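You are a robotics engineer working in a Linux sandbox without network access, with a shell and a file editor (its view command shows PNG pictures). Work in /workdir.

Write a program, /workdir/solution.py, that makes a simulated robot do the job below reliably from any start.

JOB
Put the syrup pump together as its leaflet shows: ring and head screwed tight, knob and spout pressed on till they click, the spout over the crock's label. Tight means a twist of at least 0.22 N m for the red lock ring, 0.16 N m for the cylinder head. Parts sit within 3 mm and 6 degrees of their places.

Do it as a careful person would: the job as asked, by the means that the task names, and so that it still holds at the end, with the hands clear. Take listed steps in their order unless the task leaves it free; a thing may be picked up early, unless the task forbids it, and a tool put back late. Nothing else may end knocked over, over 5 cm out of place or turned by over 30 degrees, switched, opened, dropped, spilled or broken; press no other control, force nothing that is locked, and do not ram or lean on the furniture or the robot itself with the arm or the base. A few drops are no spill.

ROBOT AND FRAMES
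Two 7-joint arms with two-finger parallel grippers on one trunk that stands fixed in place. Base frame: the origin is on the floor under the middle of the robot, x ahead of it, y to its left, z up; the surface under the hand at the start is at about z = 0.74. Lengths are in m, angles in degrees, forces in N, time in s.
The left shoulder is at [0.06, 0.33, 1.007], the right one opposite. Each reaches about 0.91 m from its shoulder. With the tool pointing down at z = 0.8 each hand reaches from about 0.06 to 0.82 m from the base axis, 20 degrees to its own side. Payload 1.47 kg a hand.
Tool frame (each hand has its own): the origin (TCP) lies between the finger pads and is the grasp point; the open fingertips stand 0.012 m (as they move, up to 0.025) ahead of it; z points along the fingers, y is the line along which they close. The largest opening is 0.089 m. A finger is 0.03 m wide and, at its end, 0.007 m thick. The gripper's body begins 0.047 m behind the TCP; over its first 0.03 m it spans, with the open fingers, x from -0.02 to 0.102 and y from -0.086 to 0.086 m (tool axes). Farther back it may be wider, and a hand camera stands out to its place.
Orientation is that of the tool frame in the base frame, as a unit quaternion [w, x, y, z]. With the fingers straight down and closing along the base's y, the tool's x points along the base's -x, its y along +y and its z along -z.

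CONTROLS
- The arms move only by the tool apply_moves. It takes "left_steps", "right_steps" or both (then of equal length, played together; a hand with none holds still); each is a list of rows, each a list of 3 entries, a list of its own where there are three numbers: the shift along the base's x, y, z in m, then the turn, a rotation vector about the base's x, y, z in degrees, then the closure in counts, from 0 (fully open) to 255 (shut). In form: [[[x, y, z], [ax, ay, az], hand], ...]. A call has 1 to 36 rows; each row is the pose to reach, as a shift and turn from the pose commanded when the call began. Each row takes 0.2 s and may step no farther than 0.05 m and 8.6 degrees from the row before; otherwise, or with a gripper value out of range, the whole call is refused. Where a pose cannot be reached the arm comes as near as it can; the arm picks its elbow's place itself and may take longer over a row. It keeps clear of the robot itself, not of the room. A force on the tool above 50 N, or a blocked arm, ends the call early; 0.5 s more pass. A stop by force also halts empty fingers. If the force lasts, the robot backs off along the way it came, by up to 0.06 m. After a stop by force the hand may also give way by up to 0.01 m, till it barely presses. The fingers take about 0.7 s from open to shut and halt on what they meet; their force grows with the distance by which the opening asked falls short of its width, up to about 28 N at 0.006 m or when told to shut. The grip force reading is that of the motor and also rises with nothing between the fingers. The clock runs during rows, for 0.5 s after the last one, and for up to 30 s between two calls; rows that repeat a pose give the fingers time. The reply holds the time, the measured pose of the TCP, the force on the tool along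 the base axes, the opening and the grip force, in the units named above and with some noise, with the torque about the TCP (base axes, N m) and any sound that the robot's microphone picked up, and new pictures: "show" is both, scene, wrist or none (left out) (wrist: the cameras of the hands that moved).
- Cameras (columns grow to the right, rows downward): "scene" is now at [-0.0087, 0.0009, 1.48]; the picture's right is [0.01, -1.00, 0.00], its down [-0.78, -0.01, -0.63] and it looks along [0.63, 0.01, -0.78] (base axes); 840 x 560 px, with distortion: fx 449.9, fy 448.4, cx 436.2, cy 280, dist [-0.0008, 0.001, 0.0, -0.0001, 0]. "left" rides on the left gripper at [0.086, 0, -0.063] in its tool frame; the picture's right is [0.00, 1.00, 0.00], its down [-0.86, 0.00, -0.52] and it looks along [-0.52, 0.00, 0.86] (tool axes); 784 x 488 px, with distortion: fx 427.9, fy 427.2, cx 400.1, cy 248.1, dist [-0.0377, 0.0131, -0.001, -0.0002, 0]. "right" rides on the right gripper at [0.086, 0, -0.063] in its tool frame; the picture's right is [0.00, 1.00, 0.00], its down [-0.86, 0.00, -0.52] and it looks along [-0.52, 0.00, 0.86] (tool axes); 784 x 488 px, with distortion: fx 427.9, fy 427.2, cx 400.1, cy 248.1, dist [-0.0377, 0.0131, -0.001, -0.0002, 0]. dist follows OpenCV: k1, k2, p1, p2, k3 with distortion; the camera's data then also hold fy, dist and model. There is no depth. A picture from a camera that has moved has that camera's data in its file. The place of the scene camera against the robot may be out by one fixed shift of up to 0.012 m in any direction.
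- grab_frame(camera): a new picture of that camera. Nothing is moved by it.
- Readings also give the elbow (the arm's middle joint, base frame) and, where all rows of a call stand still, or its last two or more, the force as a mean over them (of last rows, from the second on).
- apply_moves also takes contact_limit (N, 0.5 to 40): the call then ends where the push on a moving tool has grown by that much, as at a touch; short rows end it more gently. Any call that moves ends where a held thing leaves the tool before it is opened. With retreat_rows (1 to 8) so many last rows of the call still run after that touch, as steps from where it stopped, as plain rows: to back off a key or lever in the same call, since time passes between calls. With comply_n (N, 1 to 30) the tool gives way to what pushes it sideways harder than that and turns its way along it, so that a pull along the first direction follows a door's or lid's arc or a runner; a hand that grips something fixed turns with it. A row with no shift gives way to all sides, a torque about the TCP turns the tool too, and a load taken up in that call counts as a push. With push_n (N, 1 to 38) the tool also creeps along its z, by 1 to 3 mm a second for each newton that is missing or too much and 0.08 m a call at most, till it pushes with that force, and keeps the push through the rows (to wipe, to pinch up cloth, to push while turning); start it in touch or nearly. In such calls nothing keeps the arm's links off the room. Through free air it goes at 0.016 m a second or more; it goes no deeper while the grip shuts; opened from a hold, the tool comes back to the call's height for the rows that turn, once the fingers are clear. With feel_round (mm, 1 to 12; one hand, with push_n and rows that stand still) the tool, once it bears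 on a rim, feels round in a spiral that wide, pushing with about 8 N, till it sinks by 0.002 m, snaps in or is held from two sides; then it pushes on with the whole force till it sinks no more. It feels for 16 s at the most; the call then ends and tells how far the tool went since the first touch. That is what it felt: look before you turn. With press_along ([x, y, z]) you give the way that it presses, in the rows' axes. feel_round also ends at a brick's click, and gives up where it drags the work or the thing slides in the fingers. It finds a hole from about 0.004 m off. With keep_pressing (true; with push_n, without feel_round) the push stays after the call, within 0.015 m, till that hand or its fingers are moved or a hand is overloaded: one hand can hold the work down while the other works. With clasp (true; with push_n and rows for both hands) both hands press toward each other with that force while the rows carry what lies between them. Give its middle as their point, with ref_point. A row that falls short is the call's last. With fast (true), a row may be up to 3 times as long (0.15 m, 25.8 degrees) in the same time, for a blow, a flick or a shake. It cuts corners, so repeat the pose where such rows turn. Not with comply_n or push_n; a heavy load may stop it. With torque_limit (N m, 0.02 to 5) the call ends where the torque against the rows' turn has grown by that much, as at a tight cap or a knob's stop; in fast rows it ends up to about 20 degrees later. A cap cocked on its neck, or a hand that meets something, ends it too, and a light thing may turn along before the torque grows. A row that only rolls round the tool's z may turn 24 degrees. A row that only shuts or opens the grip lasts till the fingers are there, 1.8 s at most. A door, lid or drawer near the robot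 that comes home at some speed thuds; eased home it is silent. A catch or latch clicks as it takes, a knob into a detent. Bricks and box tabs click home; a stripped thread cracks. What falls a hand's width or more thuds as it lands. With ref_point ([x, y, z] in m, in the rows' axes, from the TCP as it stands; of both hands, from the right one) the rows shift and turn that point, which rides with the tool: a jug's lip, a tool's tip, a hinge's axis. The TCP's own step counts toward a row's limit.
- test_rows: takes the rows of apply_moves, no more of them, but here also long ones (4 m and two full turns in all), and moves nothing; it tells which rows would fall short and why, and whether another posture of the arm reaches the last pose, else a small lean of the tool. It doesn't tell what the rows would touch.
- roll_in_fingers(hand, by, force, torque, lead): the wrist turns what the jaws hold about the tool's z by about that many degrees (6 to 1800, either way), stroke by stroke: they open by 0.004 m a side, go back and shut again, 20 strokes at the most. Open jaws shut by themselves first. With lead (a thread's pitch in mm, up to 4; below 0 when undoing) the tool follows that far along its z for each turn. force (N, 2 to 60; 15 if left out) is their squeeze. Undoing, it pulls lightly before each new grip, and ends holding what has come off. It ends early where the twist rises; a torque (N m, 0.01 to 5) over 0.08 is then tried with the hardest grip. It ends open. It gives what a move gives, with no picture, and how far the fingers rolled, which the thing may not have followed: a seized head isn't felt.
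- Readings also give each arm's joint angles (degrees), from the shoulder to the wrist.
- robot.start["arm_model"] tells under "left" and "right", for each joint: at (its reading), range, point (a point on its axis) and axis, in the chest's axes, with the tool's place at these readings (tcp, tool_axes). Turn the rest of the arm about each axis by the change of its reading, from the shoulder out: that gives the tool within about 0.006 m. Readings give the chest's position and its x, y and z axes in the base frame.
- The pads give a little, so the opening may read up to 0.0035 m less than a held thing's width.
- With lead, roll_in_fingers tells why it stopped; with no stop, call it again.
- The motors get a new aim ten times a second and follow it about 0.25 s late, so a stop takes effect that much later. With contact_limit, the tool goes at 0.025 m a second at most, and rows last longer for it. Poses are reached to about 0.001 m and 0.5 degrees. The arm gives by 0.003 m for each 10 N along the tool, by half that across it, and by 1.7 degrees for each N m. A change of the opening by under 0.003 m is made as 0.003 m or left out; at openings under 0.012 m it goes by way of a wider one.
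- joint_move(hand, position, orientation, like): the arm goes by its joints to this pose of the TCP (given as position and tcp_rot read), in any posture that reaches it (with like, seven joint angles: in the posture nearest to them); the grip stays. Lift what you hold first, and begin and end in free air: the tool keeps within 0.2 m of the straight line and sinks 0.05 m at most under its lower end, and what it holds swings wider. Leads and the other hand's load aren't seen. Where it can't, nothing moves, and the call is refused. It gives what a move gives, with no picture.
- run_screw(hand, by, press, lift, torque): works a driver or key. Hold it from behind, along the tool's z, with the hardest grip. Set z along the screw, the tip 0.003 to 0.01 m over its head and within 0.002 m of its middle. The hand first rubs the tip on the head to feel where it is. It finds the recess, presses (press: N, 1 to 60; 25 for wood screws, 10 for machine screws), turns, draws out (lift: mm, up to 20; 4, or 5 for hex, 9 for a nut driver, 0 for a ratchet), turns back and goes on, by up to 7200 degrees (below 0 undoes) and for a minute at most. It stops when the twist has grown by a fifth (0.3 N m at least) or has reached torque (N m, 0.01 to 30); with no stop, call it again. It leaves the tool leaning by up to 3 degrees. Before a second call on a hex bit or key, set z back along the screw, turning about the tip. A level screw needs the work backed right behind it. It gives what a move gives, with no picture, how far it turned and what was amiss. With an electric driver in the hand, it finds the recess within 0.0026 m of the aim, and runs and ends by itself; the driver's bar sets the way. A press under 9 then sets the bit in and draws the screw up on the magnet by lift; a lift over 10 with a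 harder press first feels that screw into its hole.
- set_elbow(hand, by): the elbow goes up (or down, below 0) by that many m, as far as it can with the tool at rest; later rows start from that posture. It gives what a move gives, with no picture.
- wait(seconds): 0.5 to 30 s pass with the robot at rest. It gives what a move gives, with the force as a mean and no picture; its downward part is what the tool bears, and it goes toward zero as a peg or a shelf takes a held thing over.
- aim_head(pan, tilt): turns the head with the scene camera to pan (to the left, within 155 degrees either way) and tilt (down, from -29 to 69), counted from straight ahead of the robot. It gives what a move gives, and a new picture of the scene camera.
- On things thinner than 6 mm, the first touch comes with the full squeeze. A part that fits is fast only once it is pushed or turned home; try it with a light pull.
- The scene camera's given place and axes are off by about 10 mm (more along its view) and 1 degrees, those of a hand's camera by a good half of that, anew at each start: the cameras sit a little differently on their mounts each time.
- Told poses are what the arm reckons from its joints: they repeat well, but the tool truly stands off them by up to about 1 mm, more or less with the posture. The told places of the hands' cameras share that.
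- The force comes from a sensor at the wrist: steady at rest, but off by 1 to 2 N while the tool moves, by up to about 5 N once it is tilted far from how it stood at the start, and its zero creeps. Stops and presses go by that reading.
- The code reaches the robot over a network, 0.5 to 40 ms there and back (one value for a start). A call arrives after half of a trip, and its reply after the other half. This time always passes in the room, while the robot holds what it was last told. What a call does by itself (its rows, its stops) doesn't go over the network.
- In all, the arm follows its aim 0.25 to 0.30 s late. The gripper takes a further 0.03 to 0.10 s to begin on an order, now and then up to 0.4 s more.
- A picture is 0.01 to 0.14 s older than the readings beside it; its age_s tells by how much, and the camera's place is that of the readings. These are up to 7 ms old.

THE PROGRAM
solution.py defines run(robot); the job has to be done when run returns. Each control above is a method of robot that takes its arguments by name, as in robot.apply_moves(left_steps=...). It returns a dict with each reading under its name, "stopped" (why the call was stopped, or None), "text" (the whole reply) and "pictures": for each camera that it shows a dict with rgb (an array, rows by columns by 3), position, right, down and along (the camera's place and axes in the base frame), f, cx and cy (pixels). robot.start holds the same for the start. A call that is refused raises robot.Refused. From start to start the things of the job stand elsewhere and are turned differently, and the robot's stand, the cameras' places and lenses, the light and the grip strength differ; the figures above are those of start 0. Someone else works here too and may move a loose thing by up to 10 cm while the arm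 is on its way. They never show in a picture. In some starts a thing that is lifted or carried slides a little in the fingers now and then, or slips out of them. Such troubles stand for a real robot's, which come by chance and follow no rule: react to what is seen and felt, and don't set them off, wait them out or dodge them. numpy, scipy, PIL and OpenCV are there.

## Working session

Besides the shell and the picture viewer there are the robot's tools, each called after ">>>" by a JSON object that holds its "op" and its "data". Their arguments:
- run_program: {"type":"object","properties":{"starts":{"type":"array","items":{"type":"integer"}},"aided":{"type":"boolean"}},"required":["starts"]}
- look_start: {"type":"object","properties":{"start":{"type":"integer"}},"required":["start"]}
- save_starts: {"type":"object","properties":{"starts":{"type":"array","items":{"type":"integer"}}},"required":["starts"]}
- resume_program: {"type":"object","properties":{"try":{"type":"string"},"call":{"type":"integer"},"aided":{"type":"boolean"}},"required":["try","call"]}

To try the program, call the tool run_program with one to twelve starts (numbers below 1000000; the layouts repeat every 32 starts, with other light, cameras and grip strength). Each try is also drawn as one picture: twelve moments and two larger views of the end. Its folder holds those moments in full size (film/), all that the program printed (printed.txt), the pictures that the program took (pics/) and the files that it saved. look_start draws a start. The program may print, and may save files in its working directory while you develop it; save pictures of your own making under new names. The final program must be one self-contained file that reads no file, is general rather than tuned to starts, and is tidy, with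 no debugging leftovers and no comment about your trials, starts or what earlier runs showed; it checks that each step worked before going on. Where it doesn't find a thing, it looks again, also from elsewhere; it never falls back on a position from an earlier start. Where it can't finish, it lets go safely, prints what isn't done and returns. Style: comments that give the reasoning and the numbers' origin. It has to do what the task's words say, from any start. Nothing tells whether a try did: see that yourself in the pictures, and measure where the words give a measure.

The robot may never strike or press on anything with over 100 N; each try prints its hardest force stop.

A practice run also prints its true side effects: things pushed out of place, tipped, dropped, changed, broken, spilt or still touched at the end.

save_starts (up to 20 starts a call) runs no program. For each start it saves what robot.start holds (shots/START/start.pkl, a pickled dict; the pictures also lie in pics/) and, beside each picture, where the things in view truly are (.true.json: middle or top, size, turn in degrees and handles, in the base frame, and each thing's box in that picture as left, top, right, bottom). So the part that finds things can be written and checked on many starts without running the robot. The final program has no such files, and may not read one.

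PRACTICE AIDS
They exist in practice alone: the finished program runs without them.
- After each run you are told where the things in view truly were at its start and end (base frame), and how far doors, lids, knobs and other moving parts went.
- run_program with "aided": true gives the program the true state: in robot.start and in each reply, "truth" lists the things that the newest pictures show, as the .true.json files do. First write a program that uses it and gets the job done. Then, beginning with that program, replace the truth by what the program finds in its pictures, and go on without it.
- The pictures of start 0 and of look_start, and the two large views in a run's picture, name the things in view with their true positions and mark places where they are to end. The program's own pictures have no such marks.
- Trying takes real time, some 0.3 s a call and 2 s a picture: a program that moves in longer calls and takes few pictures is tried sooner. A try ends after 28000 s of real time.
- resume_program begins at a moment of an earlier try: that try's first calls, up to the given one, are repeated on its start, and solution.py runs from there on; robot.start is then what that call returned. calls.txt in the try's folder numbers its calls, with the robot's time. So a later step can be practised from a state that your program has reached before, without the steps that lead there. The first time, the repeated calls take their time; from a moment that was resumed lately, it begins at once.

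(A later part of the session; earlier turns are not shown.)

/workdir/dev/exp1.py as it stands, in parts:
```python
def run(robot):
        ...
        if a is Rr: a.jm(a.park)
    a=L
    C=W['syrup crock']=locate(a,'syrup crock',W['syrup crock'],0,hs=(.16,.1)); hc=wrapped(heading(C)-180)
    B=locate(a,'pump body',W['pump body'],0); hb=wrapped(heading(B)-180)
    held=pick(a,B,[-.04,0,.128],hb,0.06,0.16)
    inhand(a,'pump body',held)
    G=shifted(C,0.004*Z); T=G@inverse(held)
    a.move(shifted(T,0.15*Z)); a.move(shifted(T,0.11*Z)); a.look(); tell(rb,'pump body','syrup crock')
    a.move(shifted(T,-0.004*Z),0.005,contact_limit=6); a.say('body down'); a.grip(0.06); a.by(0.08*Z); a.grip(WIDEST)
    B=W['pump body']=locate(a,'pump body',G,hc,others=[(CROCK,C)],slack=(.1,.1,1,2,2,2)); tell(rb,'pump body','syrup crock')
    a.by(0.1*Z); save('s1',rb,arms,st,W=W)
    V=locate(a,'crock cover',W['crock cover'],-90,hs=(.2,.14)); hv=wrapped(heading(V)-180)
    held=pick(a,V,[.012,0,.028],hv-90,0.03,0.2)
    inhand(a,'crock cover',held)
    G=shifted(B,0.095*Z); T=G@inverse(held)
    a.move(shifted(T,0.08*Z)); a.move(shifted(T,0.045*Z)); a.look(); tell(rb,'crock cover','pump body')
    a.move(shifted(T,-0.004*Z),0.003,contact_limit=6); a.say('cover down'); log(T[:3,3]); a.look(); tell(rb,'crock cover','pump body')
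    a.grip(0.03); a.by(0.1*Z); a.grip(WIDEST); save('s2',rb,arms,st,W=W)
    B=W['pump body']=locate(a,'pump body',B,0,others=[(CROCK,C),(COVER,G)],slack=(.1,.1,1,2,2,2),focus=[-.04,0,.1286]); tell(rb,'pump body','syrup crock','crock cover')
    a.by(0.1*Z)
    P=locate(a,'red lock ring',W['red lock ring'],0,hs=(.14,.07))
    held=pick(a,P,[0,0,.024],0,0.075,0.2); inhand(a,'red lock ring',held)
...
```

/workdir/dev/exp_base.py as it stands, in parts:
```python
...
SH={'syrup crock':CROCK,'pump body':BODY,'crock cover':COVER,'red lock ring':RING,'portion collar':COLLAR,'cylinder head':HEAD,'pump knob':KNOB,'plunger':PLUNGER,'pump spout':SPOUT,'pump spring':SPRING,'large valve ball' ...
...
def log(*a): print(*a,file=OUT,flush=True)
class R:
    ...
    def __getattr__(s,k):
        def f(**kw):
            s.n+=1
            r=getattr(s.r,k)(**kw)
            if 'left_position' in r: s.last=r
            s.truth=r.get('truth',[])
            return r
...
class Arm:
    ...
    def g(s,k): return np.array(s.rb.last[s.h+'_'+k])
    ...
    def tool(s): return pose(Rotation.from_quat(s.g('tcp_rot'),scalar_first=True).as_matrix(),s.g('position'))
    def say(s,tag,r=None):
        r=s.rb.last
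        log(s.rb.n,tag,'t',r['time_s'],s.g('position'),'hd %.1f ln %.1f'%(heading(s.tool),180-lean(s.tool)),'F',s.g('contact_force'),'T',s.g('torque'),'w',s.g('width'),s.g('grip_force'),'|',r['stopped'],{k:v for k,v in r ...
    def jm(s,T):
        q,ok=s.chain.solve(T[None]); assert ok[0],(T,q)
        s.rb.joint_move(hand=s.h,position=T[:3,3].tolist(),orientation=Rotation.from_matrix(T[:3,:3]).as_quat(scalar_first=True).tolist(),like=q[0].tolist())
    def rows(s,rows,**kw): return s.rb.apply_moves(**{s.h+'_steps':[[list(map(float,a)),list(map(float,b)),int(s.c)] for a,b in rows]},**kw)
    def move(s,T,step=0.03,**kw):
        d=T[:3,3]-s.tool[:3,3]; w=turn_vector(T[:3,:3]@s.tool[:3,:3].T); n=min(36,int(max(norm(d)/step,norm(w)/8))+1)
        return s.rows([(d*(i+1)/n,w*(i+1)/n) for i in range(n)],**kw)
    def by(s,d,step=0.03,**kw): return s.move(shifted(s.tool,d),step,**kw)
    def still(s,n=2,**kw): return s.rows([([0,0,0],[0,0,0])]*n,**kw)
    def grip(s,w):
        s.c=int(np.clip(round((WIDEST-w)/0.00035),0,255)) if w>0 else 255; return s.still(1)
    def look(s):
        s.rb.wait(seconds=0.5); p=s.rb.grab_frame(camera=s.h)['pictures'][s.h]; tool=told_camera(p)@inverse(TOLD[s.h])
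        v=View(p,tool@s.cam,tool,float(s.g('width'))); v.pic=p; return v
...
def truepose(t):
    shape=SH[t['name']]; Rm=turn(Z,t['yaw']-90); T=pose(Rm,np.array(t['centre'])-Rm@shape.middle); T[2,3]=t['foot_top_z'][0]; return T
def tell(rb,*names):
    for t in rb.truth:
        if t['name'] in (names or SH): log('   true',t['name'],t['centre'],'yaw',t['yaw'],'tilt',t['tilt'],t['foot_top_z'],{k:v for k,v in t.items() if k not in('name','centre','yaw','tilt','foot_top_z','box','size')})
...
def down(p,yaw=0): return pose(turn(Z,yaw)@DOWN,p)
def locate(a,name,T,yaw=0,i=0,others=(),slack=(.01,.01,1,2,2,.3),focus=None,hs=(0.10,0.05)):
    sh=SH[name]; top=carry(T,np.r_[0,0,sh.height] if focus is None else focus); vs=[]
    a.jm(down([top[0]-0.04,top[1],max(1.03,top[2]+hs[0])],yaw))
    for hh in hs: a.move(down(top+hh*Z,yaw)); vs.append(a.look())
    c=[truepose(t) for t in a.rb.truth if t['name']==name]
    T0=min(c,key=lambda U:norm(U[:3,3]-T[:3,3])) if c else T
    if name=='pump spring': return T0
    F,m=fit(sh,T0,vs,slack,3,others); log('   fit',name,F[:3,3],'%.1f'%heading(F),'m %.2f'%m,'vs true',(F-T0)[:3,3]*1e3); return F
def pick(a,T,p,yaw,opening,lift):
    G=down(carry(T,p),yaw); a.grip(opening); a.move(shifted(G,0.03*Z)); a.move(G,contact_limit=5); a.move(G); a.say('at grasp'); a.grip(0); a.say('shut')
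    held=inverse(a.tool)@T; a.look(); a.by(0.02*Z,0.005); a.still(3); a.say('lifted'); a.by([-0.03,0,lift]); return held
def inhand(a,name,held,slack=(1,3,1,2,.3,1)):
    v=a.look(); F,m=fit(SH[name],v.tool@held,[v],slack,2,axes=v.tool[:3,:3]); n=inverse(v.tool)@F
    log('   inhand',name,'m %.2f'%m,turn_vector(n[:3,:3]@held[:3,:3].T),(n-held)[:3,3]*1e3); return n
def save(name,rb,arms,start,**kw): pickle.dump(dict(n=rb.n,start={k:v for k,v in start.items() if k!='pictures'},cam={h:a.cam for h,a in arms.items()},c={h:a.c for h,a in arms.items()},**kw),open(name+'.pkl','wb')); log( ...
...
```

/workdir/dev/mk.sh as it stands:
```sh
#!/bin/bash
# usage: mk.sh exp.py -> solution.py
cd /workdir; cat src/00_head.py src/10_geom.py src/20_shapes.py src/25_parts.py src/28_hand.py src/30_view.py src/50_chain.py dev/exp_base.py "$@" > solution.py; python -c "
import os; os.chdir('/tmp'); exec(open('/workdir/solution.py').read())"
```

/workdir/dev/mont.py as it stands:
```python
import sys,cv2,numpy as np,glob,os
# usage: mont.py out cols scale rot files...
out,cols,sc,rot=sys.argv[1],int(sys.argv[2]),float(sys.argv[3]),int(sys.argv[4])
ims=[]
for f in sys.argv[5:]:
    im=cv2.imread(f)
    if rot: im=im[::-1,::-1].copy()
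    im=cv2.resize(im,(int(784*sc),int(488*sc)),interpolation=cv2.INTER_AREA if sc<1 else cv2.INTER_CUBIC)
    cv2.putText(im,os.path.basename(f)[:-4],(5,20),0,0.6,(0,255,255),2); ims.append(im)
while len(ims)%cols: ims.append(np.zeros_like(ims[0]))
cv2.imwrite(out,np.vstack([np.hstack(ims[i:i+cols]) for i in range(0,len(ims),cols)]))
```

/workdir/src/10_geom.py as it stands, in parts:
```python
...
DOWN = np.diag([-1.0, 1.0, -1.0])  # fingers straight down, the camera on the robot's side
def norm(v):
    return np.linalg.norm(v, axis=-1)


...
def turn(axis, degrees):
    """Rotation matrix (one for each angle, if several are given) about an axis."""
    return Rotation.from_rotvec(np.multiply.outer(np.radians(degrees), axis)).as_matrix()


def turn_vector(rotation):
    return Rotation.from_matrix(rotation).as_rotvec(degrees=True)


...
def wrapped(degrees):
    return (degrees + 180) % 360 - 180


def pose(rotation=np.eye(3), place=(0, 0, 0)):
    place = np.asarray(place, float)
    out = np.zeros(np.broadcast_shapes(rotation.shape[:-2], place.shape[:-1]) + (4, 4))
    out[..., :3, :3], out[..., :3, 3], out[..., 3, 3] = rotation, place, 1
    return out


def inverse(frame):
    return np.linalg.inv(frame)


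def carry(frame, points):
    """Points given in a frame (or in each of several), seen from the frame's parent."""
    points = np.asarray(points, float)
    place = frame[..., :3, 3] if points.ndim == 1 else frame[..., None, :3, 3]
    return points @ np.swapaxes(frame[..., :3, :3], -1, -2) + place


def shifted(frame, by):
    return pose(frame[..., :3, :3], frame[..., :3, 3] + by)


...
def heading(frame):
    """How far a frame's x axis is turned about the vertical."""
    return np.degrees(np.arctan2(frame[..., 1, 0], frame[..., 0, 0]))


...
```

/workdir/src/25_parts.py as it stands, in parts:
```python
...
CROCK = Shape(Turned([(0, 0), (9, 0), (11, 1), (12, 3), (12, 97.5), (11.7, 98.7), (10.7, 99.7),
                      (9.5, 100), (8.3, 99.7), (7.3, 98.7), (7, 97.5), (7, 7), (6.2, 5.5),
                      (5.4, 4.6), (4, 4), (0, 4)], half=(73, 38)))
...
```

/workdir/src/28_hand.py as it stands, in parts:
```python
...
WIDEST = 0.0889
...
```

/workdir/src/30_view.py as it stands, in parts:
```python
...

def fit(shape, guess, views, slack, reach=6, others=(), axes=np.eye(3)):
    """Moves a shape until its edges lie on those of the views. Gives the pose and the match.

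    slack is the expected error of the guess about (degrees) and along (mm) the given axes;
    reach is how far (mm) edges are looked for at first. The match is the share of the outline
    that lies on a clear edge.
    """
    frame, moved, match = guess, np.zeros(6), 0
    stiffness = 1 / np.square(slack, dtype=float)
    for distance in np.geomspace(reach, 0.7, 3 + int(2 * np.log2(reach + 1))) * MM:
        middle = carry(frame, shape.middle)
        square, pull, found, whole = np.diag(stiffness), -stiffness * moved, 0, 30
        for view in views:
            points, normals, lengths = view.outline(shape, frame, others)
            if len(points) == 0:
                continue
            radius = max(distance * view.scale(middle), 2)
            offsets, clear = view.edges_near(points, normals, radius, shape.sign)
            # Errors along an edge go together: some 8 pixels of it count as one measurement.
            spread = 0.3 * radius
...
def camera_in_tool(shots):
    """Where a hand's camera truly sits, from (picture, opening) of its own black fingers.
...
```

View /workdir/runs/007_start9/film.png

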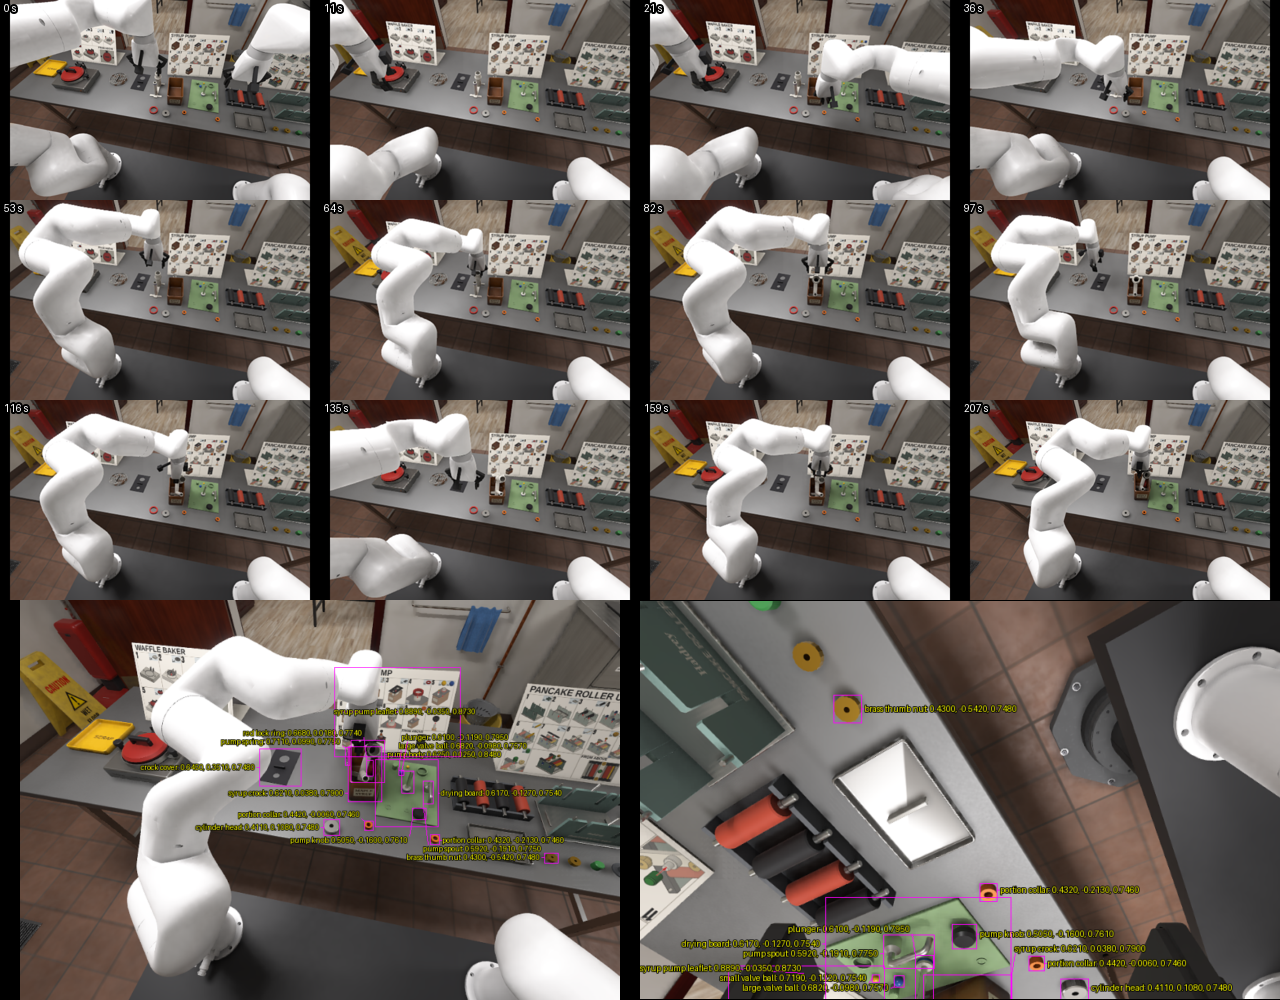

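```bash
cd /workdir; sed -n '54,60p;78,90p' runs/007_start9/calls.txt | cut -c1-300; cat runs/007_start9/printed.txt; ls runs/007_start9 runs/007_start9/pics | grep -v json | tr '\n' ' '
```

```text
54 72.6 s apply_moves
55 73.6 s wait
56 73.6 s grab_frame
57 75.4 s apply_moves
58 76.6 s apply_moves
59 77.9 s apply_moves
60 79.0 s apply_moves
78 101.8 s apply_moves
79 102.6 s apply_moves
80 103.5 s apply_moves
81 104.5 s wait
82 104.5 s grab_frame
83 106.1 s apply_moves
84 107.3 s apply_moves
85 108.8 s apply_moves
86 109.8 s wait
87 109.8 s grab_frame
88 112.4 s apply_moves
89 113.4 s apply_moves
90 114.4 s wait
runs/007_start9: calls.txt film film.png log.txt pics printed.txt s1.pkl s2.pkl s3.pkl s4.pkl solution.py  runs/007_start9/pics: 000_left.png 000_right.png 000_scene.png 005_scene.png 010_right.png 013_right.png 017_right.png 025_left.png 028_left.png 032_left.png 038_left.png 041_left.png 046_left.png 049_left.png 058_left.png 064_left.png 068_left.png 078_left.png 081_left.png 087_left.png 091_left.png 099_left.png 105_left.png 109_left.png 113_left.png 121_left.png 124_left.png 130_left.png 133_left.png 141_left.png 147_left.png 153_left.png 157_left.png 162_left.png 165_left.png 168_left.png 171_left.png 
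```

```bash
cd /workdir/runs/007_start9/pics; python ../../../dev/mont.py ../../../dev/a.png 2 0.9 0 049_left.png 064_left.png 068_left.png 099_left.png 105_left.png 147_left.png
```

```text
(no output)
```

View /workdir/dev/a.png

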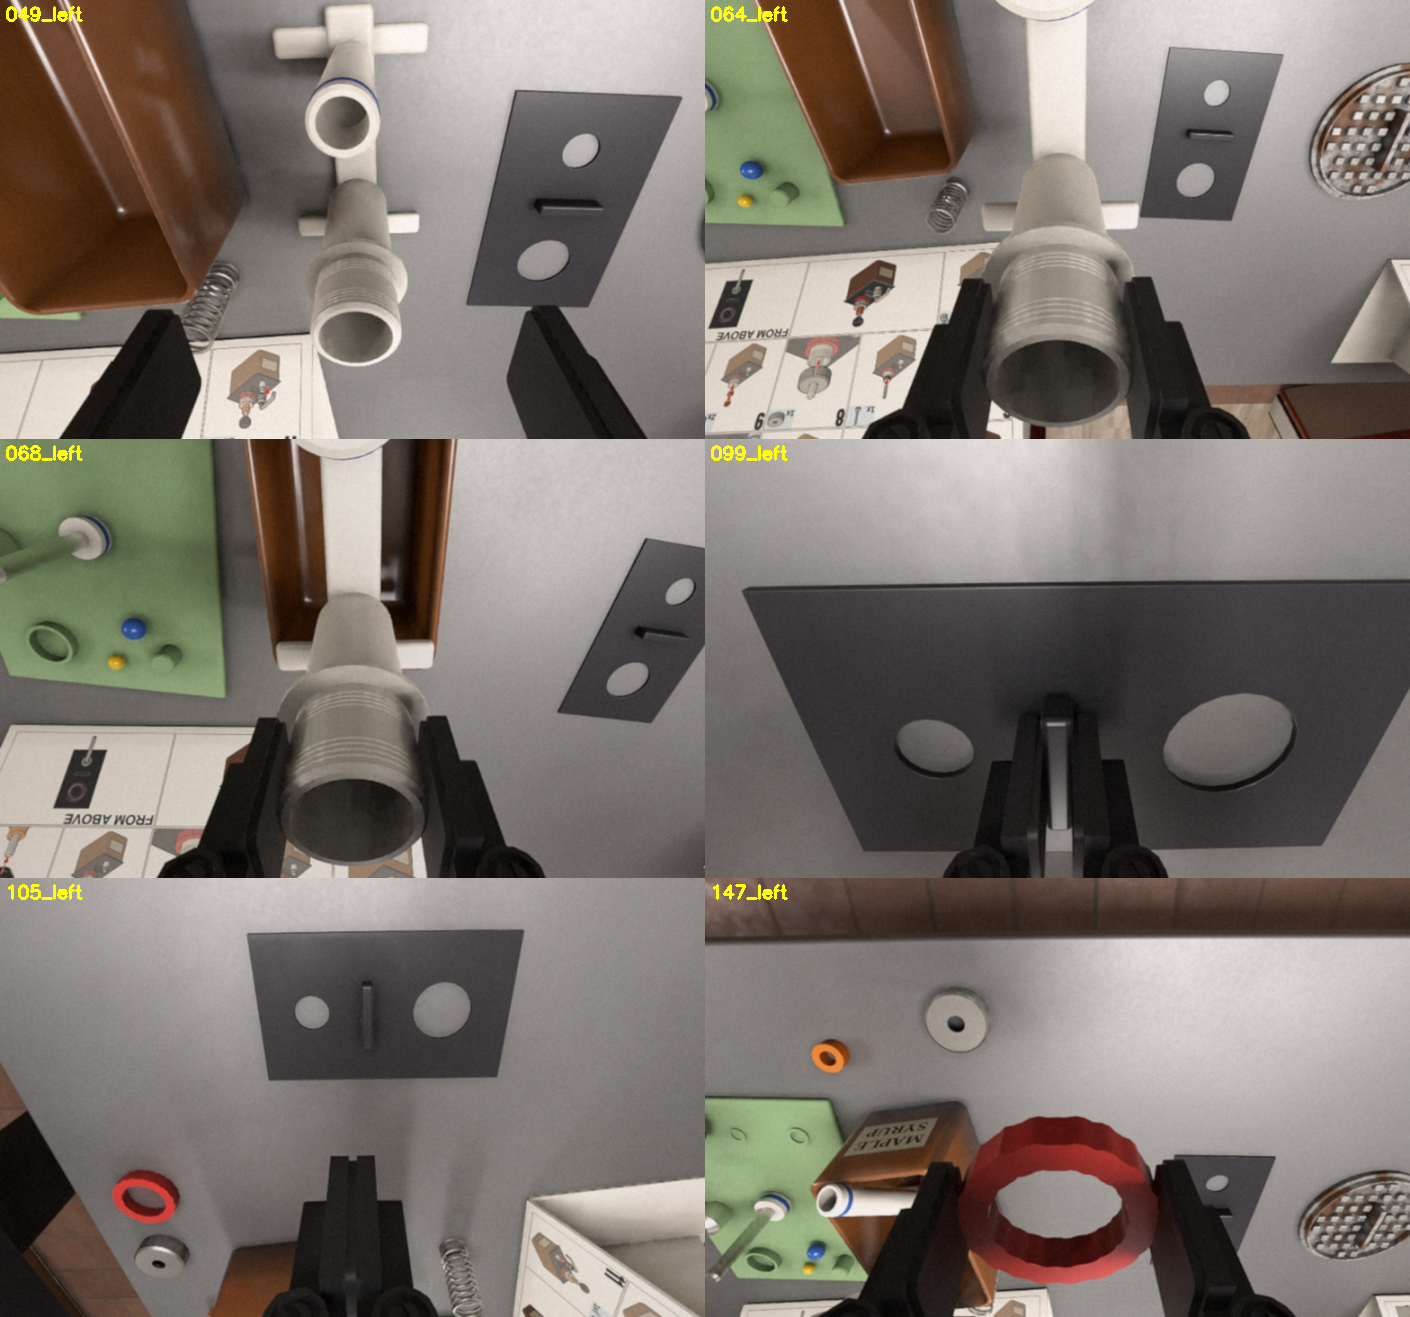

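```bash
cd /workdir; python - <<'EOF'
import re
s=open('src/30_view.py').read()
s=s.replace("def fit(shape, guess, views, slack, reach=6, others=(), axes=np.eye(3)):","def fit(shape, guess, views, slack, reach=6, others=(), axes=np.eye(3), pivot=None):")
s=s.replace("        middle = carry(frame, shape.middle)\n        square, pull","        middle = carry(frame, shape.middle if pivot is None else pivot)\n        square, pull")
open('src/30_view.py','w').write(s)
s=open('dev/exp_base.py').read()
s=s.replace("slack,2,axes=v.tool[:3,:3])","slack,4,axes=v.tool[:3,:3],pivot=carry(inverse(held),[0,0,.012]))")
s=s.replace("'|',r['stopped'],{k:v","'|',(r['stopped'] or '')[:110],{k:v").replace("'chest','head pan'","'chest','head pan','left joints','right joints','stopped in'")
s=s.replace("            s.truth=r.get","            if r['stopped']: log('   STOP',s.n,k,r['stopped'][:200])\n            s.truth=r.get").replace("(r['stopped'] or '')[:110],","")
open('dev/exp_base.py','w').write(s)
s=open('dev/exp1.py').read()
s=s.replace("a.say('body down');","a.say('body down')\n    if a.tool[2,3]>T[2,3]+0.01:\n        a.still(3,push_n=10,feel_round=4); a.say('felt'); a.by([0,0,T[2,3]-.004-a.tool[2,3]],0.005,contact_limit=6); a.say('body down')\n    log(T[:3,3]);")
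s=s.replace("""    V=locate(a,'crock cover',W['crock cover'],-90,hs=(.2,.14)); hv=wrapped(heading(V)-180)
    held=pick(a,V,[.012,0,.028],hv-90,0.03,0.2)
""","""    for k in range(3):
        a.grip(WIDEST); V=locate(a,'crock cover',W['crock cover'],-90,hs=(.2,.14)); hv=wrapped(heading(V)-180)
        held=pick(a,V,[.012,0,.028],hv-90,0.03,0.2); a.say('up')
        if a.g('width')>0.003: break
""")
open('dev/exp1.py','w').write(s)
EOF
dev/mk.sh dev/exp1.py
```

```text
(no output)
```

>>> {"op": "run_program", "data": {"starts": [9,19], "aided": true}}

```text
start 9: the program ran to its end; ended at 195 s after 149 calls; force stops 0; side effects: sp body is still touched; picture: runs/008_start9/film.png
truly, at the start (base frame, m): syrup crock middle [0.57, 0.073, 0.79], turned -84.0 degrees; pump body middle [0.602, 0.207, 0.804], turned -89.0 degrees; crock cover middle [0.66, 0.352, 0.748], turned -92.0 degrees; large valve ball middle [0.682, -0.098, 0.757], turned -150.0 degrees; small valve ball middle [0.718, -0.122, 0.754], turned -36.0 degrees; pump spring middle [0.71, 0.099, 0.775], turned -177.0 degrees; plunger middle [0.61, -0.119, 0.795], turned -107.0 degrees; portion collar middle [0.432, -0.213, 0.746], turned -39.0 degrees; portion collar middle [0.442, -0.006, 0.746], turned -160.0 degrees; red lock ring middle [0.423, 0.191, 0.746], turned 9.0 degrees; cylinder head middle [0.411, 0.108, 0.748], turned 5.0 degrees; pump knob middle [0.505, -0.16, 0.761], turned 38.0 degrees; pump spout middle [0.592, -0.191, 0.775], turned -92.0 degrees; crumb pan middle [0.45, -0.4, 0.749], turned -90.0 degrees; black roller middle [0.625, -0.305, 0.765], turned -90.0 degrees; drying board middle [0.617, -0.127, 0.754], turned -92.0 degrees
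truly, at the end (base frame, m): syrup crock middle [0.576, 0.076, 0.79], turned -83.0 degrees; pump body middle [0.579, 0.052, 0.85], turned -83.0 degrees; crock cover middle [0.513, 0.214, 0.755], turned -103.0 degrees; large valve ball middle [0.682, -0.098, 0.757], turned -150.0 degrees; small valve ball middle [0.718, -0.122, 0.754], turned -36.0 degrees; pump spring middle [0.71, 0.099, 0.775], turned -177.0 degrees; plunger middle [0.61, -0.119, 0.795], turned -107.0 degrees; portion collar middle [0.432, -0.213, 0.746], turned -39.0 degrees; portion collar middle [0.442, -0.006, 0.746], turned -160.0 degrees; red lock ring middle [0.422, 0.186, 0.746], turned 10.0 degrees; cylinder head middle [0.411, 0.108, 0.748], turned 5.0 degrees; pump knob middle [0.505, -0.16, 0.761], turned 38.0 degrees; pump spout middle [0.592, -0.191, 0.775], turned -92.0 degrees; drying board middle [0.617, -0.127, 0.754], turned -92.0 degrees; syrup pump leaflet middle [0.889, -0.035, 0.873], turned -85.0 degrees; brass thumb nut middle [0.43, -0.542, 0.748], turned -90.0 degrees

start 19: the program crashed; ended at 30 s after 15 calls; force stops 0; side effects: none; picture: runs/008_start19/film.png
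truly, at the start (base frame, m): syrup crock middle [0.586, 0.121, 0.79], turned -88.0 degrees; pump body middle [0.645, 0.255, 0.804], turned -88.0 degrees; crock cover middle [0.509, 0.396, 0.748], turned -82.0 degrees; large valve ball middle [0.721, 0.03, 0.749], turned -51.0 degrees; small valve ball middle [0.605, -0.082, 0.754], turned -31.0 degrees; pump spring middle [0.395, 0.074, 0.775], turned 108.0 degrees; plunger middle [0.55, -0.048, 0.795], turned -20.0 degrees; portion collar middle [0.452, 0.057, 0.746], turned 126.0 degrees; portion collar middle [0.696, -0.042, 0.754], turned 5.0 degrees; red lock ring middle [0.431, 0.164, 0.746], turned 89.0 degrees; cylinder head middle [0.462, 0.281, 0.748], turned -173.0 degrees; pump knob middle [0.626, -0.179, 0.761], turned -11.0 degrees; pump spout middle [0.541, -0.145, 0.775], turned -90.0 degrees; drying board middle [0.565, -0.08, 0.754], turned -90.0 degrees; crumb pan middle [0.45, -0.35, 0.749], turned -90.0 degrees; black roller middle [0.625, -0.255, 0.765], turned -90.0 degrees
truly, at the end (base frame, m): syrup crock middle [0.586, 0.121, 0.79], turned -88.0 degrees; pump body middle [0.645, 0.255, 0.804], turned -88.0 degrees; crock cover middle [0.509, 0.396, 0.748], turned -82.0 degrees; large valve ball middle [0.721, 0.03, 0.749], turned -51.0 degrees; small valve ball middle [0.605, -0.082, 0.754], turned -31.0 degrees; pump spring middle [0.395, 0.074, 0.775], turned 108.0 degrees; plunger middle [0.55, -0.048, 0.795], turned -20.0 degrees; portion collar middle [0.452, 0.057, 0.746], turned 126.0 degrees; portion collar middle [0.696, -0.042, 0.754], turned 5.0 degrees; red lock ring middle [0.431, 0.164, 0.746], turned 89.0 degrees; cylinder head middle [0.462, 0.281, 0.748], turned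 -173.0 degrees; pump knob middle [0.626, -0.179, 0.761], turned -11.0 degrees; pump spout middle [0.541, -0.145, 0.775], turned -90.0 degrees; brass thumb nut middle [0.43, -0.492, 0.748], turned -90.0 degrees; brass thumb nut middle [0.43, -0.554, 0.748], turned -90.0 degrees; green nozzle cap middle [0.43, -0.616, 0.75], turned -90.0 degrees
Traceback (most recent call last):
  File "solution.py", line 710, in run
    a.jm(down([c[0]-0.19,c[1]+a.sg*.07,0.97],-20*a.sg)); sh=[]
    ~~~~^^^^^^^^^^^^^^^^^^^^^^^^^^^^^^^^^^^^^^^^^^^^^^^
  File "solution.py", line 659, in jm
    q,ok=s.chain.solve(T[None]); assert ok[0],(T,q)
                                        ~~^^^
AssertionError: (array([[-0.9397,  0.342 ,  0.    ,  0.396 ],
       [ 0.342 ,  0.9397,  0.    ,  0.191 ],
       [ 0.    ,  0.    , -1.    ,  0.97  ],
       [ 0.    ,  0.    ,  0.    ,  1.    ]]), array([[  22.4531,  -20.5614,    0.0003,  136.9343,   -0.003 ,   63.6231, -177.5358]]))
```

```bash
cd /workdir; for s in 9 19; do grep -v '^left_\|^right_\|^time_s\|at grasp\|shut t' runs/008_start$s/log.txt | cut -c1-330 | tail -n +4; done
```

```text
   fit syrup crock [0.569  0.0727 0.7393] -173.7 m 0.66 vs true [-0.9787 -0.3328 -0.6895]
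   fit pump body [0.6018 0.2055 0.7396] -178.8 m 0.56 vs true [-0.2157 -1.5351 -0.4216]
49 lifted t 66.8 [0.6414 0.2064 0.8883] hd -178.7 ln 0.2 F [-0.1  0.  -2.2] T [ 0.01 -0.11  0.  ] w 0.0381 28.1 | {}
   inhand pump body m 0.52 [-0.138  -0.7239 -0.0224] [-1.2957  0.1271  0.2169]
   true syrup crock [0.57, 0.073, 0.79] yaw -84.0 tilt 0 [0.74, 0.84] {}
   true pump body [0.571, 0.074, 0.917] yaw -84.0 tilt 1 [0.852, 0.983] {}
   STOP 57 apply_moves stopped in row 6 (left hand): the force on the tool changed by as much as was asked; the commanded pose now lies on the row's line, as far along as the tool got
57 body down t 75.1 [0.6082 0.0773 0.9666] hd -174.0 ln 0.2 F [-0.4 -0.2 -2.2] T [ 0.02 -0.09  0.  ] w 0.0381 28.0 | {}
58 felt t 92.7 [0.6098 0.0816 0.9568] hd -173.8 ln 0.2 F [-5.4 -1.4  7.2] T [0.   0.16 0.08] w 0.0381 28.5 | {'the left tool went since the first touch': [0.0014, 0.0043, -0.003]}
   STOP 59 apply_moves stopped in row 3 (left hand): the force on the tool changed by as much as was asked; the commanded pose now lies on the row's line, as far along as the tool got
59 body down t 93.7 [0.6094 0.0807 0.956 ] hd -173.8 ln 0.3 F [-1.9 -0.4 -0.2] T [-0.04  0.06  0.01] w 0.0381 28.1 | {}
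[0.6085 0.0769 0.8713]
   fit pump body [0.5763 0.0781 0.7482] -172.8 m 0.09 vs true [0.2518 0.1442 0.1641]
   true syrup crock [0.576, 0.076, 0.79] yaw -83.0 tilt 0 [0.74, 0.84] {}
   true pump body [0.576, 0.078, 0.849] yaw -83.0 tilt 48 [0.748, 0.95] {}
SAVED s1 70
   fit crock cover [0.6595 0.3506 0.7399] 177.4 m 0.76 vs true [-0.4678 -1.3698 -0.0689]
87 lifted t 125.7 [0.6475 0.3514 0.7872] hd 87.6 ln 0.3 F [-0.2  0.  -0.4] T [-0.01 -0.03  0.  ] w 0.0082 28.1 | {}
88 up t 127.7 [0.6174 0.3511 0.9866] hd 87.6 ln 0.3 F [ 0.1  0.  -0.3] T [ 0.01  0.01 -0.01] w 0.0082 28.3 | {}
   inhand crock cover m 0.72 [-0.2614  0.007  -0.2737] [-0.0754  0.2766 -0.1081]
   true pump body [0.582, 0.029, 0.853] yaw -79.0 tilt 58 [0.744, 0.961] {}
   true crock cover [0.576, 0.082, 0.892] yaw -83.0 tilt 7 [0.874, 0.909] {}
   STOP 95 apply_moves stopped in row 8 (left hand): the force on the tool changed by as much as was asked; the commanded pose now lies on the row's line, as far along as the tool got
95 cover down t 135.3 [0.5646 0.0777 0.9026] hd 97.8 ln 1.5 F [-1.5  3.1  3.3] T [ 0.01 -0.35  0.17] w 0.0092 28.3 | {}
[0.5646 0.0763 0.8713]
   true pump body [0.583, 0.025, 0.852] yaw -79.0 tilt 57 [0.743, 0.961] {}
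   true crock cover [0.578, 0.081, 0.883] yaw -82.0 tilt 10 [0.858, 0.908] {}
SAVED s2 100
   fit pump body [0.5799 0.0527 0.7394] -172.1 m 0.06 vs true [-0.0861 -0.2851 -1.6239]
   true syrup crock [0.576, 0.077, 0.79] yaw -83.0 tilt 0 [0.74, 0.84] {}
   true pump body [0.58, 0.053, 0.85] yaw -82.0 tilt 51 [0.741, 0.959] {}
   true crock cover [0.518, 0.198, 0.755] yaw -96.0 tilt 4 [0.74, 0.77] {}
   fit red lock ring [0.4209 0.1887 0.7399] -80.0 m 0.41 vs true [-1.1095 -0.2894 -0.1114]
   STOP 118 apply_moves stopped in row 1 (left hand): the force on the tool changed by as much as was asked; the commanded pose now lies on the row's line, as far along as the tool got
124 lifted t 171.3 [0.4232 0.1867 0.7893] hd 179.9 ln 1.1 F [ 0.5 -1.5 10.9] T [ 0.76 -0.16 -0.07] w 0.0408 23.9 | {}
   STOP 125 apply_moves stopped in row 3 (left hand): the held thing left the tool; the commanded pose is now the measured one
   inhand red lock ring m 0.06 [ 0.4152 -2.6234 -0.125 ] [-2.3976 -0.3916  0.5288]
   true red lock ring [0.422, 0.186, 0.746] yaw 10.0 tilt 0 [0.74, 0.752] {}
SAVED s3 133
   STOP 134 apply_moves stopped in row 4 (left hand): the force on the tool changed by as much as was asked; the commanded pose now lies on the row's line, as far along as the tool got
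134 ring down t 180.8 [0.6274 0.0597 0.9178] hd -179.7 ln 1.0 F [0.9 0.7 1.6] T [-0.03 -0.02  0.  ] w 0.0 20.4 | {}
[0.6196 0.0581 0.892 ]
   true syrup crock [0.576, 0.076, 0.79] yaw -83.0 tilt 0 [0.74, 0.84] {}
   true pump body [0.579, 0.052, 0.85] yaw -83.0 tilt 51 [0.741, 0.959] {}
   true red lock ring [0.422, 0.186, 0.746] yaw 10.0 tilt 0 [0.74, 0.752] {}
SAVED s4 137
   STOP 138 roll_in_fingers the jaws are shut, and hold nothing
138 roll t 184.8 [0.6273 0.0595 0.9178] hd -179.7 ln 1.0 F [1.2 0.8 1.2] T [-0.03 -0.01 -0.01] w 0.0 20.1 | {'fingers rolled': 0.0, 'strokes': 0}
   true syrup crock [0.576, 0.076, 0.79] yaw -83.0 tilt 0 [0.74, 0.84] {}
   true pump body [0.579, 0.052, 0.85] yaw -83.0 tilt 51 [0.741, 0.959] {}
   true crock cover [0.513, 0.214, 0.755] yaw -103.0 tilt 4 [0.74, 0.77] {}
   true red lock ring [0.422, 0.186, 0.746] yaw 10.0 tilt 0 [0.74, 0.752] {}
   STOP 141 roll_in_fingers the jaws are shut, and hold nothing
141 roll t 187.9 [0.6273 0.0594 0.9178] hd -179.7 ln 1.0 F [1.  0.6 1.3] T [-0.03 -0.03 -0.01] w 0.0 20.3 | {'fingers rolled': 0.0, 'strokes': 0}
   true syrup crock [0.576, 0.076, 0.79] yaw -83.0 tilt 0 [0.74, 0.84] {}
   true pump body [0.579, 0.052, 0.85] yaw -83.0 tilt 51 [0.741, 0.959] {}
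   true crock cover [0.513, 0.214, 0.755] yaw -103.0 tilt 4 [0.74, 0.77] {}
   true red lock ring [0.422, 0.186, 0.746] yaw 10.0 tilt 0 [0.74, 0.752] {}
   STOP 144 roll_in_fingers the jaws are shut, and hold nothing
144 roll t 190.9 [0.6273 0.0594 0.9178] hd -179.7 ln 1.0 F [1.2 0.4 1.3] T [-0.03  0.   -0.01] w 0.0 21.1 | {'fingers rolled': 0.0, 'strokes': 0}
   true syrup crock [0.576, 0.076, 0.79] yaw -83.0 tilt 0 [0.74, 0.84] {}
   true pump body [0.579, 0.052, 0.85] yaw -83.0 tilt 51 [0.741, 0.959] {}
   true crock cover [0.513, 0.214, 0.755] yaw -103.0 tilt 4 [0.74, 0.77] {}
   true red lock ring [0.422, 0.186, 0.746] yaw 10.0 tilt 0 [0.74, 0.752] {}
   STOP 147 roll_in_fingers the jaws are shut, and hold nothing
147 roll t 194.0 [0.6273 0.0594 0.9178] hd -179.7 ln 1.0 F [1.1 0.3 1.2] T [-0.02 -0.02 -0.01] w 0.0 21.2 | {'fingers rolled': 0.0, 'strokes': 0}
   true syrup crock [0.576, 0.076, 0.79] yaw -83.0 tilt 0 [0.74, 0.84] {}
   true pump body [0.579, 0.052, 0.85] yaw -83.0 tilt 51 [0.741, 0.959] {}
   true crock cover [0.513, 0.214, 0.755] yaw -103.0 tilt 4 [0.74, 0.77] {}
   true red lock ring [0.422, 0.186, 0.746] yaw 10.0 tilt 0 [0.74, 0.752] {}
```

```bash
cd /workdir/runs/008_start9; ls film; ls pics | grep -v json | tr '\n' ' '; python ../../dev/mont.py ../../dev/a.png 2 0.9 0 pics/068_left.png pics/08[0-4]_left.png pics/041_left.png
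```

```text
00_0s.png
01_11s.png
02_21s.png
03_42s.png
04_53s.png
05_70s.png
06_93s.png
07_110s.png
08_125s.png
09_147s.png
10_165s.png
11_195s.png
000_left.png 000_right.png 000_scene.png 005_scene.png 010_right.png 013_right.png 017_right.png 025_left.png 028_left.png 032_left.png 038_left.png 041_left.png 046_left.png 049_left.png 058_left.png 064_left.png 068_left.png 081_left.png 084_left.png 092_left.png 095_left.png 103_left.png 109_left.png 114_left.png 117_left.png 126_left.png 129_left.png 135_left.png 138_left.png 146_left.png 151_left.png 157_left.png 161_left.png 166_left.png 169_left.png 172_left.png 175_left.png 
```

View /workdir/dev/a.png

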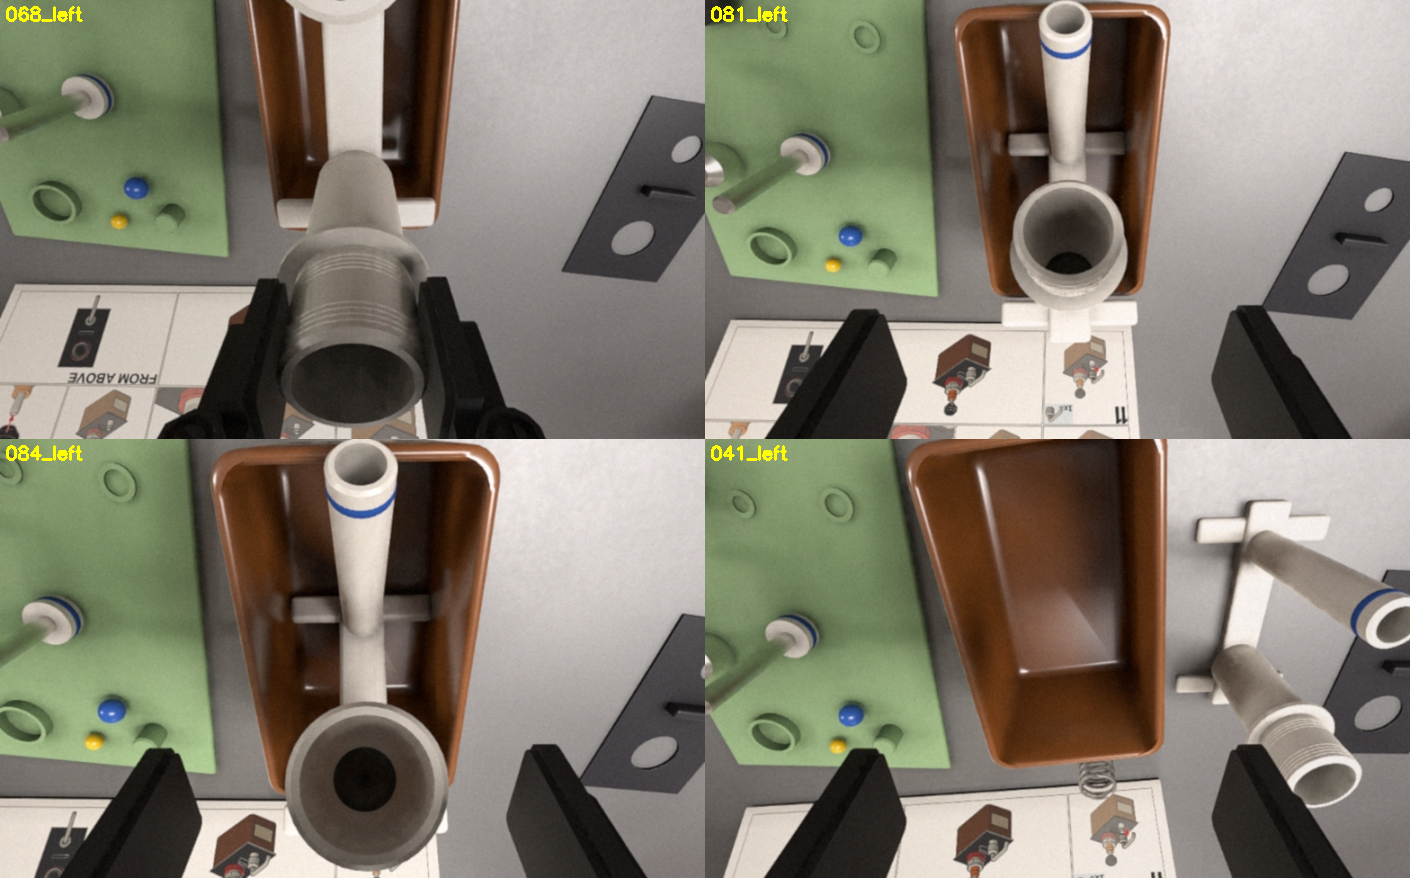

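```bash
cd /workdir; cat > dev/exp2.py <<'EOF'
def align(a,T,tip,n=4,tol=0.00025):
    a.move(T)
    for i in range(n):
        e=carry(T,tip)-carry(a.tool,tip); log('   align',e*1e3,turn_vector(T[:3,:3]@a.tool[:3,:3].T))
        if norm(e[:2])<tol: break
        a.rows([(e,[0,0,0])]*2)
def begin(robot):
    rb=R(robot); st=robot.start; arms={h:Arm(rb,h,st) for h in('left','right')}; L,Rr=arms['left'],arms['right']
    Rr.jm(Rr.park); L.jm(L.park); rb.grab_frame(camera='scene')
    W={}
    for t in rb.truth+st['truth']:
        if t['name'] in SH and not any(norm(truepose(t)[:3,3]-U[:3,3])<.005 for U in W.values()): W[t['name']+('2' if t['name'] in W else '')]=truepose(t)
    c=W['syrup crock'][:3,3]
    for a in(Rr,L):
        a.jm(down([c[0]-0.05,c[1]+a.sg*.07,0.99],-60*a.sg)); sh=[]
        for w in(WIDEST,0.054,0.019): a.grip(w); v=a.look(); sh.append((v.pic,v.opening))
        a.cam,q=camera_in_tool(sh); log('cal',a.h,q); a.grip(WIDEST)
        if a is Rr: a.jm(a.park)
    return rb,st,arms,W
def run(robot):
    rb,st,arms,W=begin(robot); a=arms['left']
    a.jm(down([0.6,0.07,1.0],20)); p0=a.g('position'); cmd=np.zeros(3)
    for d in [[0,0,0]]+[[.3,0,0]]*5+[[-.3,0,0]]*5+[[0,.3,0]]*4+[[0,-.3,0]]*4+[[0,0,-10]]*2+[[0,0,0],[0,0,10],[0,0,10],[0,0,0],[10,0,0],[-10,0,0],[0,10,0],[0,-10,0],[0,0,-5]]:
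        a.rows([(np.array(d)*1e-3,[0,0,0])]); cmd+=d; log(d,'err',((a.g('position')-p0)*1e3-cmd).round(1),turn_vector(a.tool[:3,:3]@(turn(Z,20)@DOWN).T).round(2))
    C=W['syrup crock']=locate(a,'syrup crock',W['syrup crock'],0,hs=(.16,.1)); hc=wrapped(heading(C)-180)
    B=locate(a,'pump body',W['pump body'],0); hb=wrapped(heading(B)-180)
    held=pick(a,B,[-.04,0,.122],hb,0.06,0.16)
    held=inhand(a,'pump body',held)
    G=shifted(C,0.004*Z); H=inverse(held); tip=held[:3,3]
    tilt=lambda x,z,ang: C@pose(turn(Y,-ang),[x-.078,0,z])@pose(place=[.078,0,0])@H
    a.move(tilt(.008,.14,6)); align(a,tilt(.008,.108,6),tip); a.move(tilt(.008,.094,6),0.003,contact_limit=4); a.say('end in')
    a.move(tilt(-.003,.094,6),0.003); a.say('wall'); a.look(); tell(rb,'pump body','syrup crock')
    a.move(tilt(-.003,.094,0),0.003,contact_limit=4); a.say('level'); a.look(); tell(rb,'pump body','syrup crock')
    a.move(tilt(-.001,0,0),0.005,contact_limit=6); a.say('body down'); log((G@H)[:3,3])
    a.grip(0.06); a.by(0.08*Z); a.grip(WIDEST)
    B=W['pump body']=locate(a,'pump body',G,hc,others=[(CROCK,C)],slack=(.1,.1,1,2,2,2)); tell(rb,'pump body','syrup crock')
    a.by(0.1*Z); save('s1',rb,arms,st,W=W)
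EOF
dev/mk.sh dev/exp2.py
```

```text
(no output)
```

>>> {"op": "run_program", "data": {"starts": [9], "aided": true}}

```text
start 9: the program ran to its end; ended at 118 s after 108 calls; force stops 0; side effects: none; picture: runs/009_start9/film.png
truly, at the start (base frame, m): syrup crock middle [0.57, 0.073, 0.79], turned -84.0 degrees; pump body middle [0.602, 0.207, 0.804], turned -89.0 degrees; crock cover middle [0.66, 0.352, 0.748], turned -92.0 degrees; large valve ball middle [0.682, -0.098, 0.757], turned -150.0 degrees; small valve ball middle [0.718, -0.122, 0.754], turned -36.0 degrees; pump spring middle [0.71, 0.099, 0.775], turned -177.0 degrees; plunger middle [0.61, -0.119, 0.795], turned -107.0 degrees; portion collar middle [0.432, -0.213, 0.746], turned -39.0 degrees; portion collar middle [0.442, -0.006, 0.746], turned -160.0 degrees; red lock ring middle [0.423, 0.191, 0.746], turned 9.0 degrees; cylinder head middle [0.411, 0.108, 0.748], turned 5.0 degrees; pump knob middle [0.505, -0.16, 0.761], turned 38.0 degrees; pump spout middle [0.592, -0.191, 0.775], turned -92.0 degrees; crumb pan middle [0.45, -0.4, 0.749], turned -90.0 degrees; black roller middle [0.625, -0.305, 0.765], turned -90.0 degrees; drying board middle [0.617, -0.127, 0.754], turned -92.0 degrees
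truly, at the end (base frame, m): syrup crock middle [0.571, 0.073, 0.79], turned -84.0 degrees; pump body middle [0.571, 0.072, 0.81], turned -83.0 degrees; crock cover middle [0.66, 0.352, 0.748], turned -92.0 degrees; large valve ball middle [0.682, -0.098, 0.757], turned -150.0 degrees; small valve ball middle [0.718, -0.122, 0.754], turned -36.0 degrees; pump spring middle [0.71, 0.099, 0.775], turned -177.0 degrees; plunger middle [0.61, -0.119, 0.795], turned -107.0 degrees; portion collar middle [0.432, -0.213, 0.746], turned -39.0 degrees; portion collar middle [0.442, -0.006, 0.746], turned -160.0 degrees; red lock ring middle [0.423, 0.191, 0.746], turned 9.0 degrees; cylinder head middle [0.411, 0.108, 0.748], turned 5.0 degrees; pump knob middle [0.505, -0.16, 0.761], turned 38.0 degrees; pump spout middle [0.592, -0.191, 0.775], turned -92.0 degrees; drying board middle [0.617, -0.127, 0.754], turned -92.0 degrees; brass thumb nut middle [0.43, -0.542, 0.748], turned -90.0 degrees; brass thumb nut middle [0.43, -0.604, 0.748], turned -90.0 degrees
```

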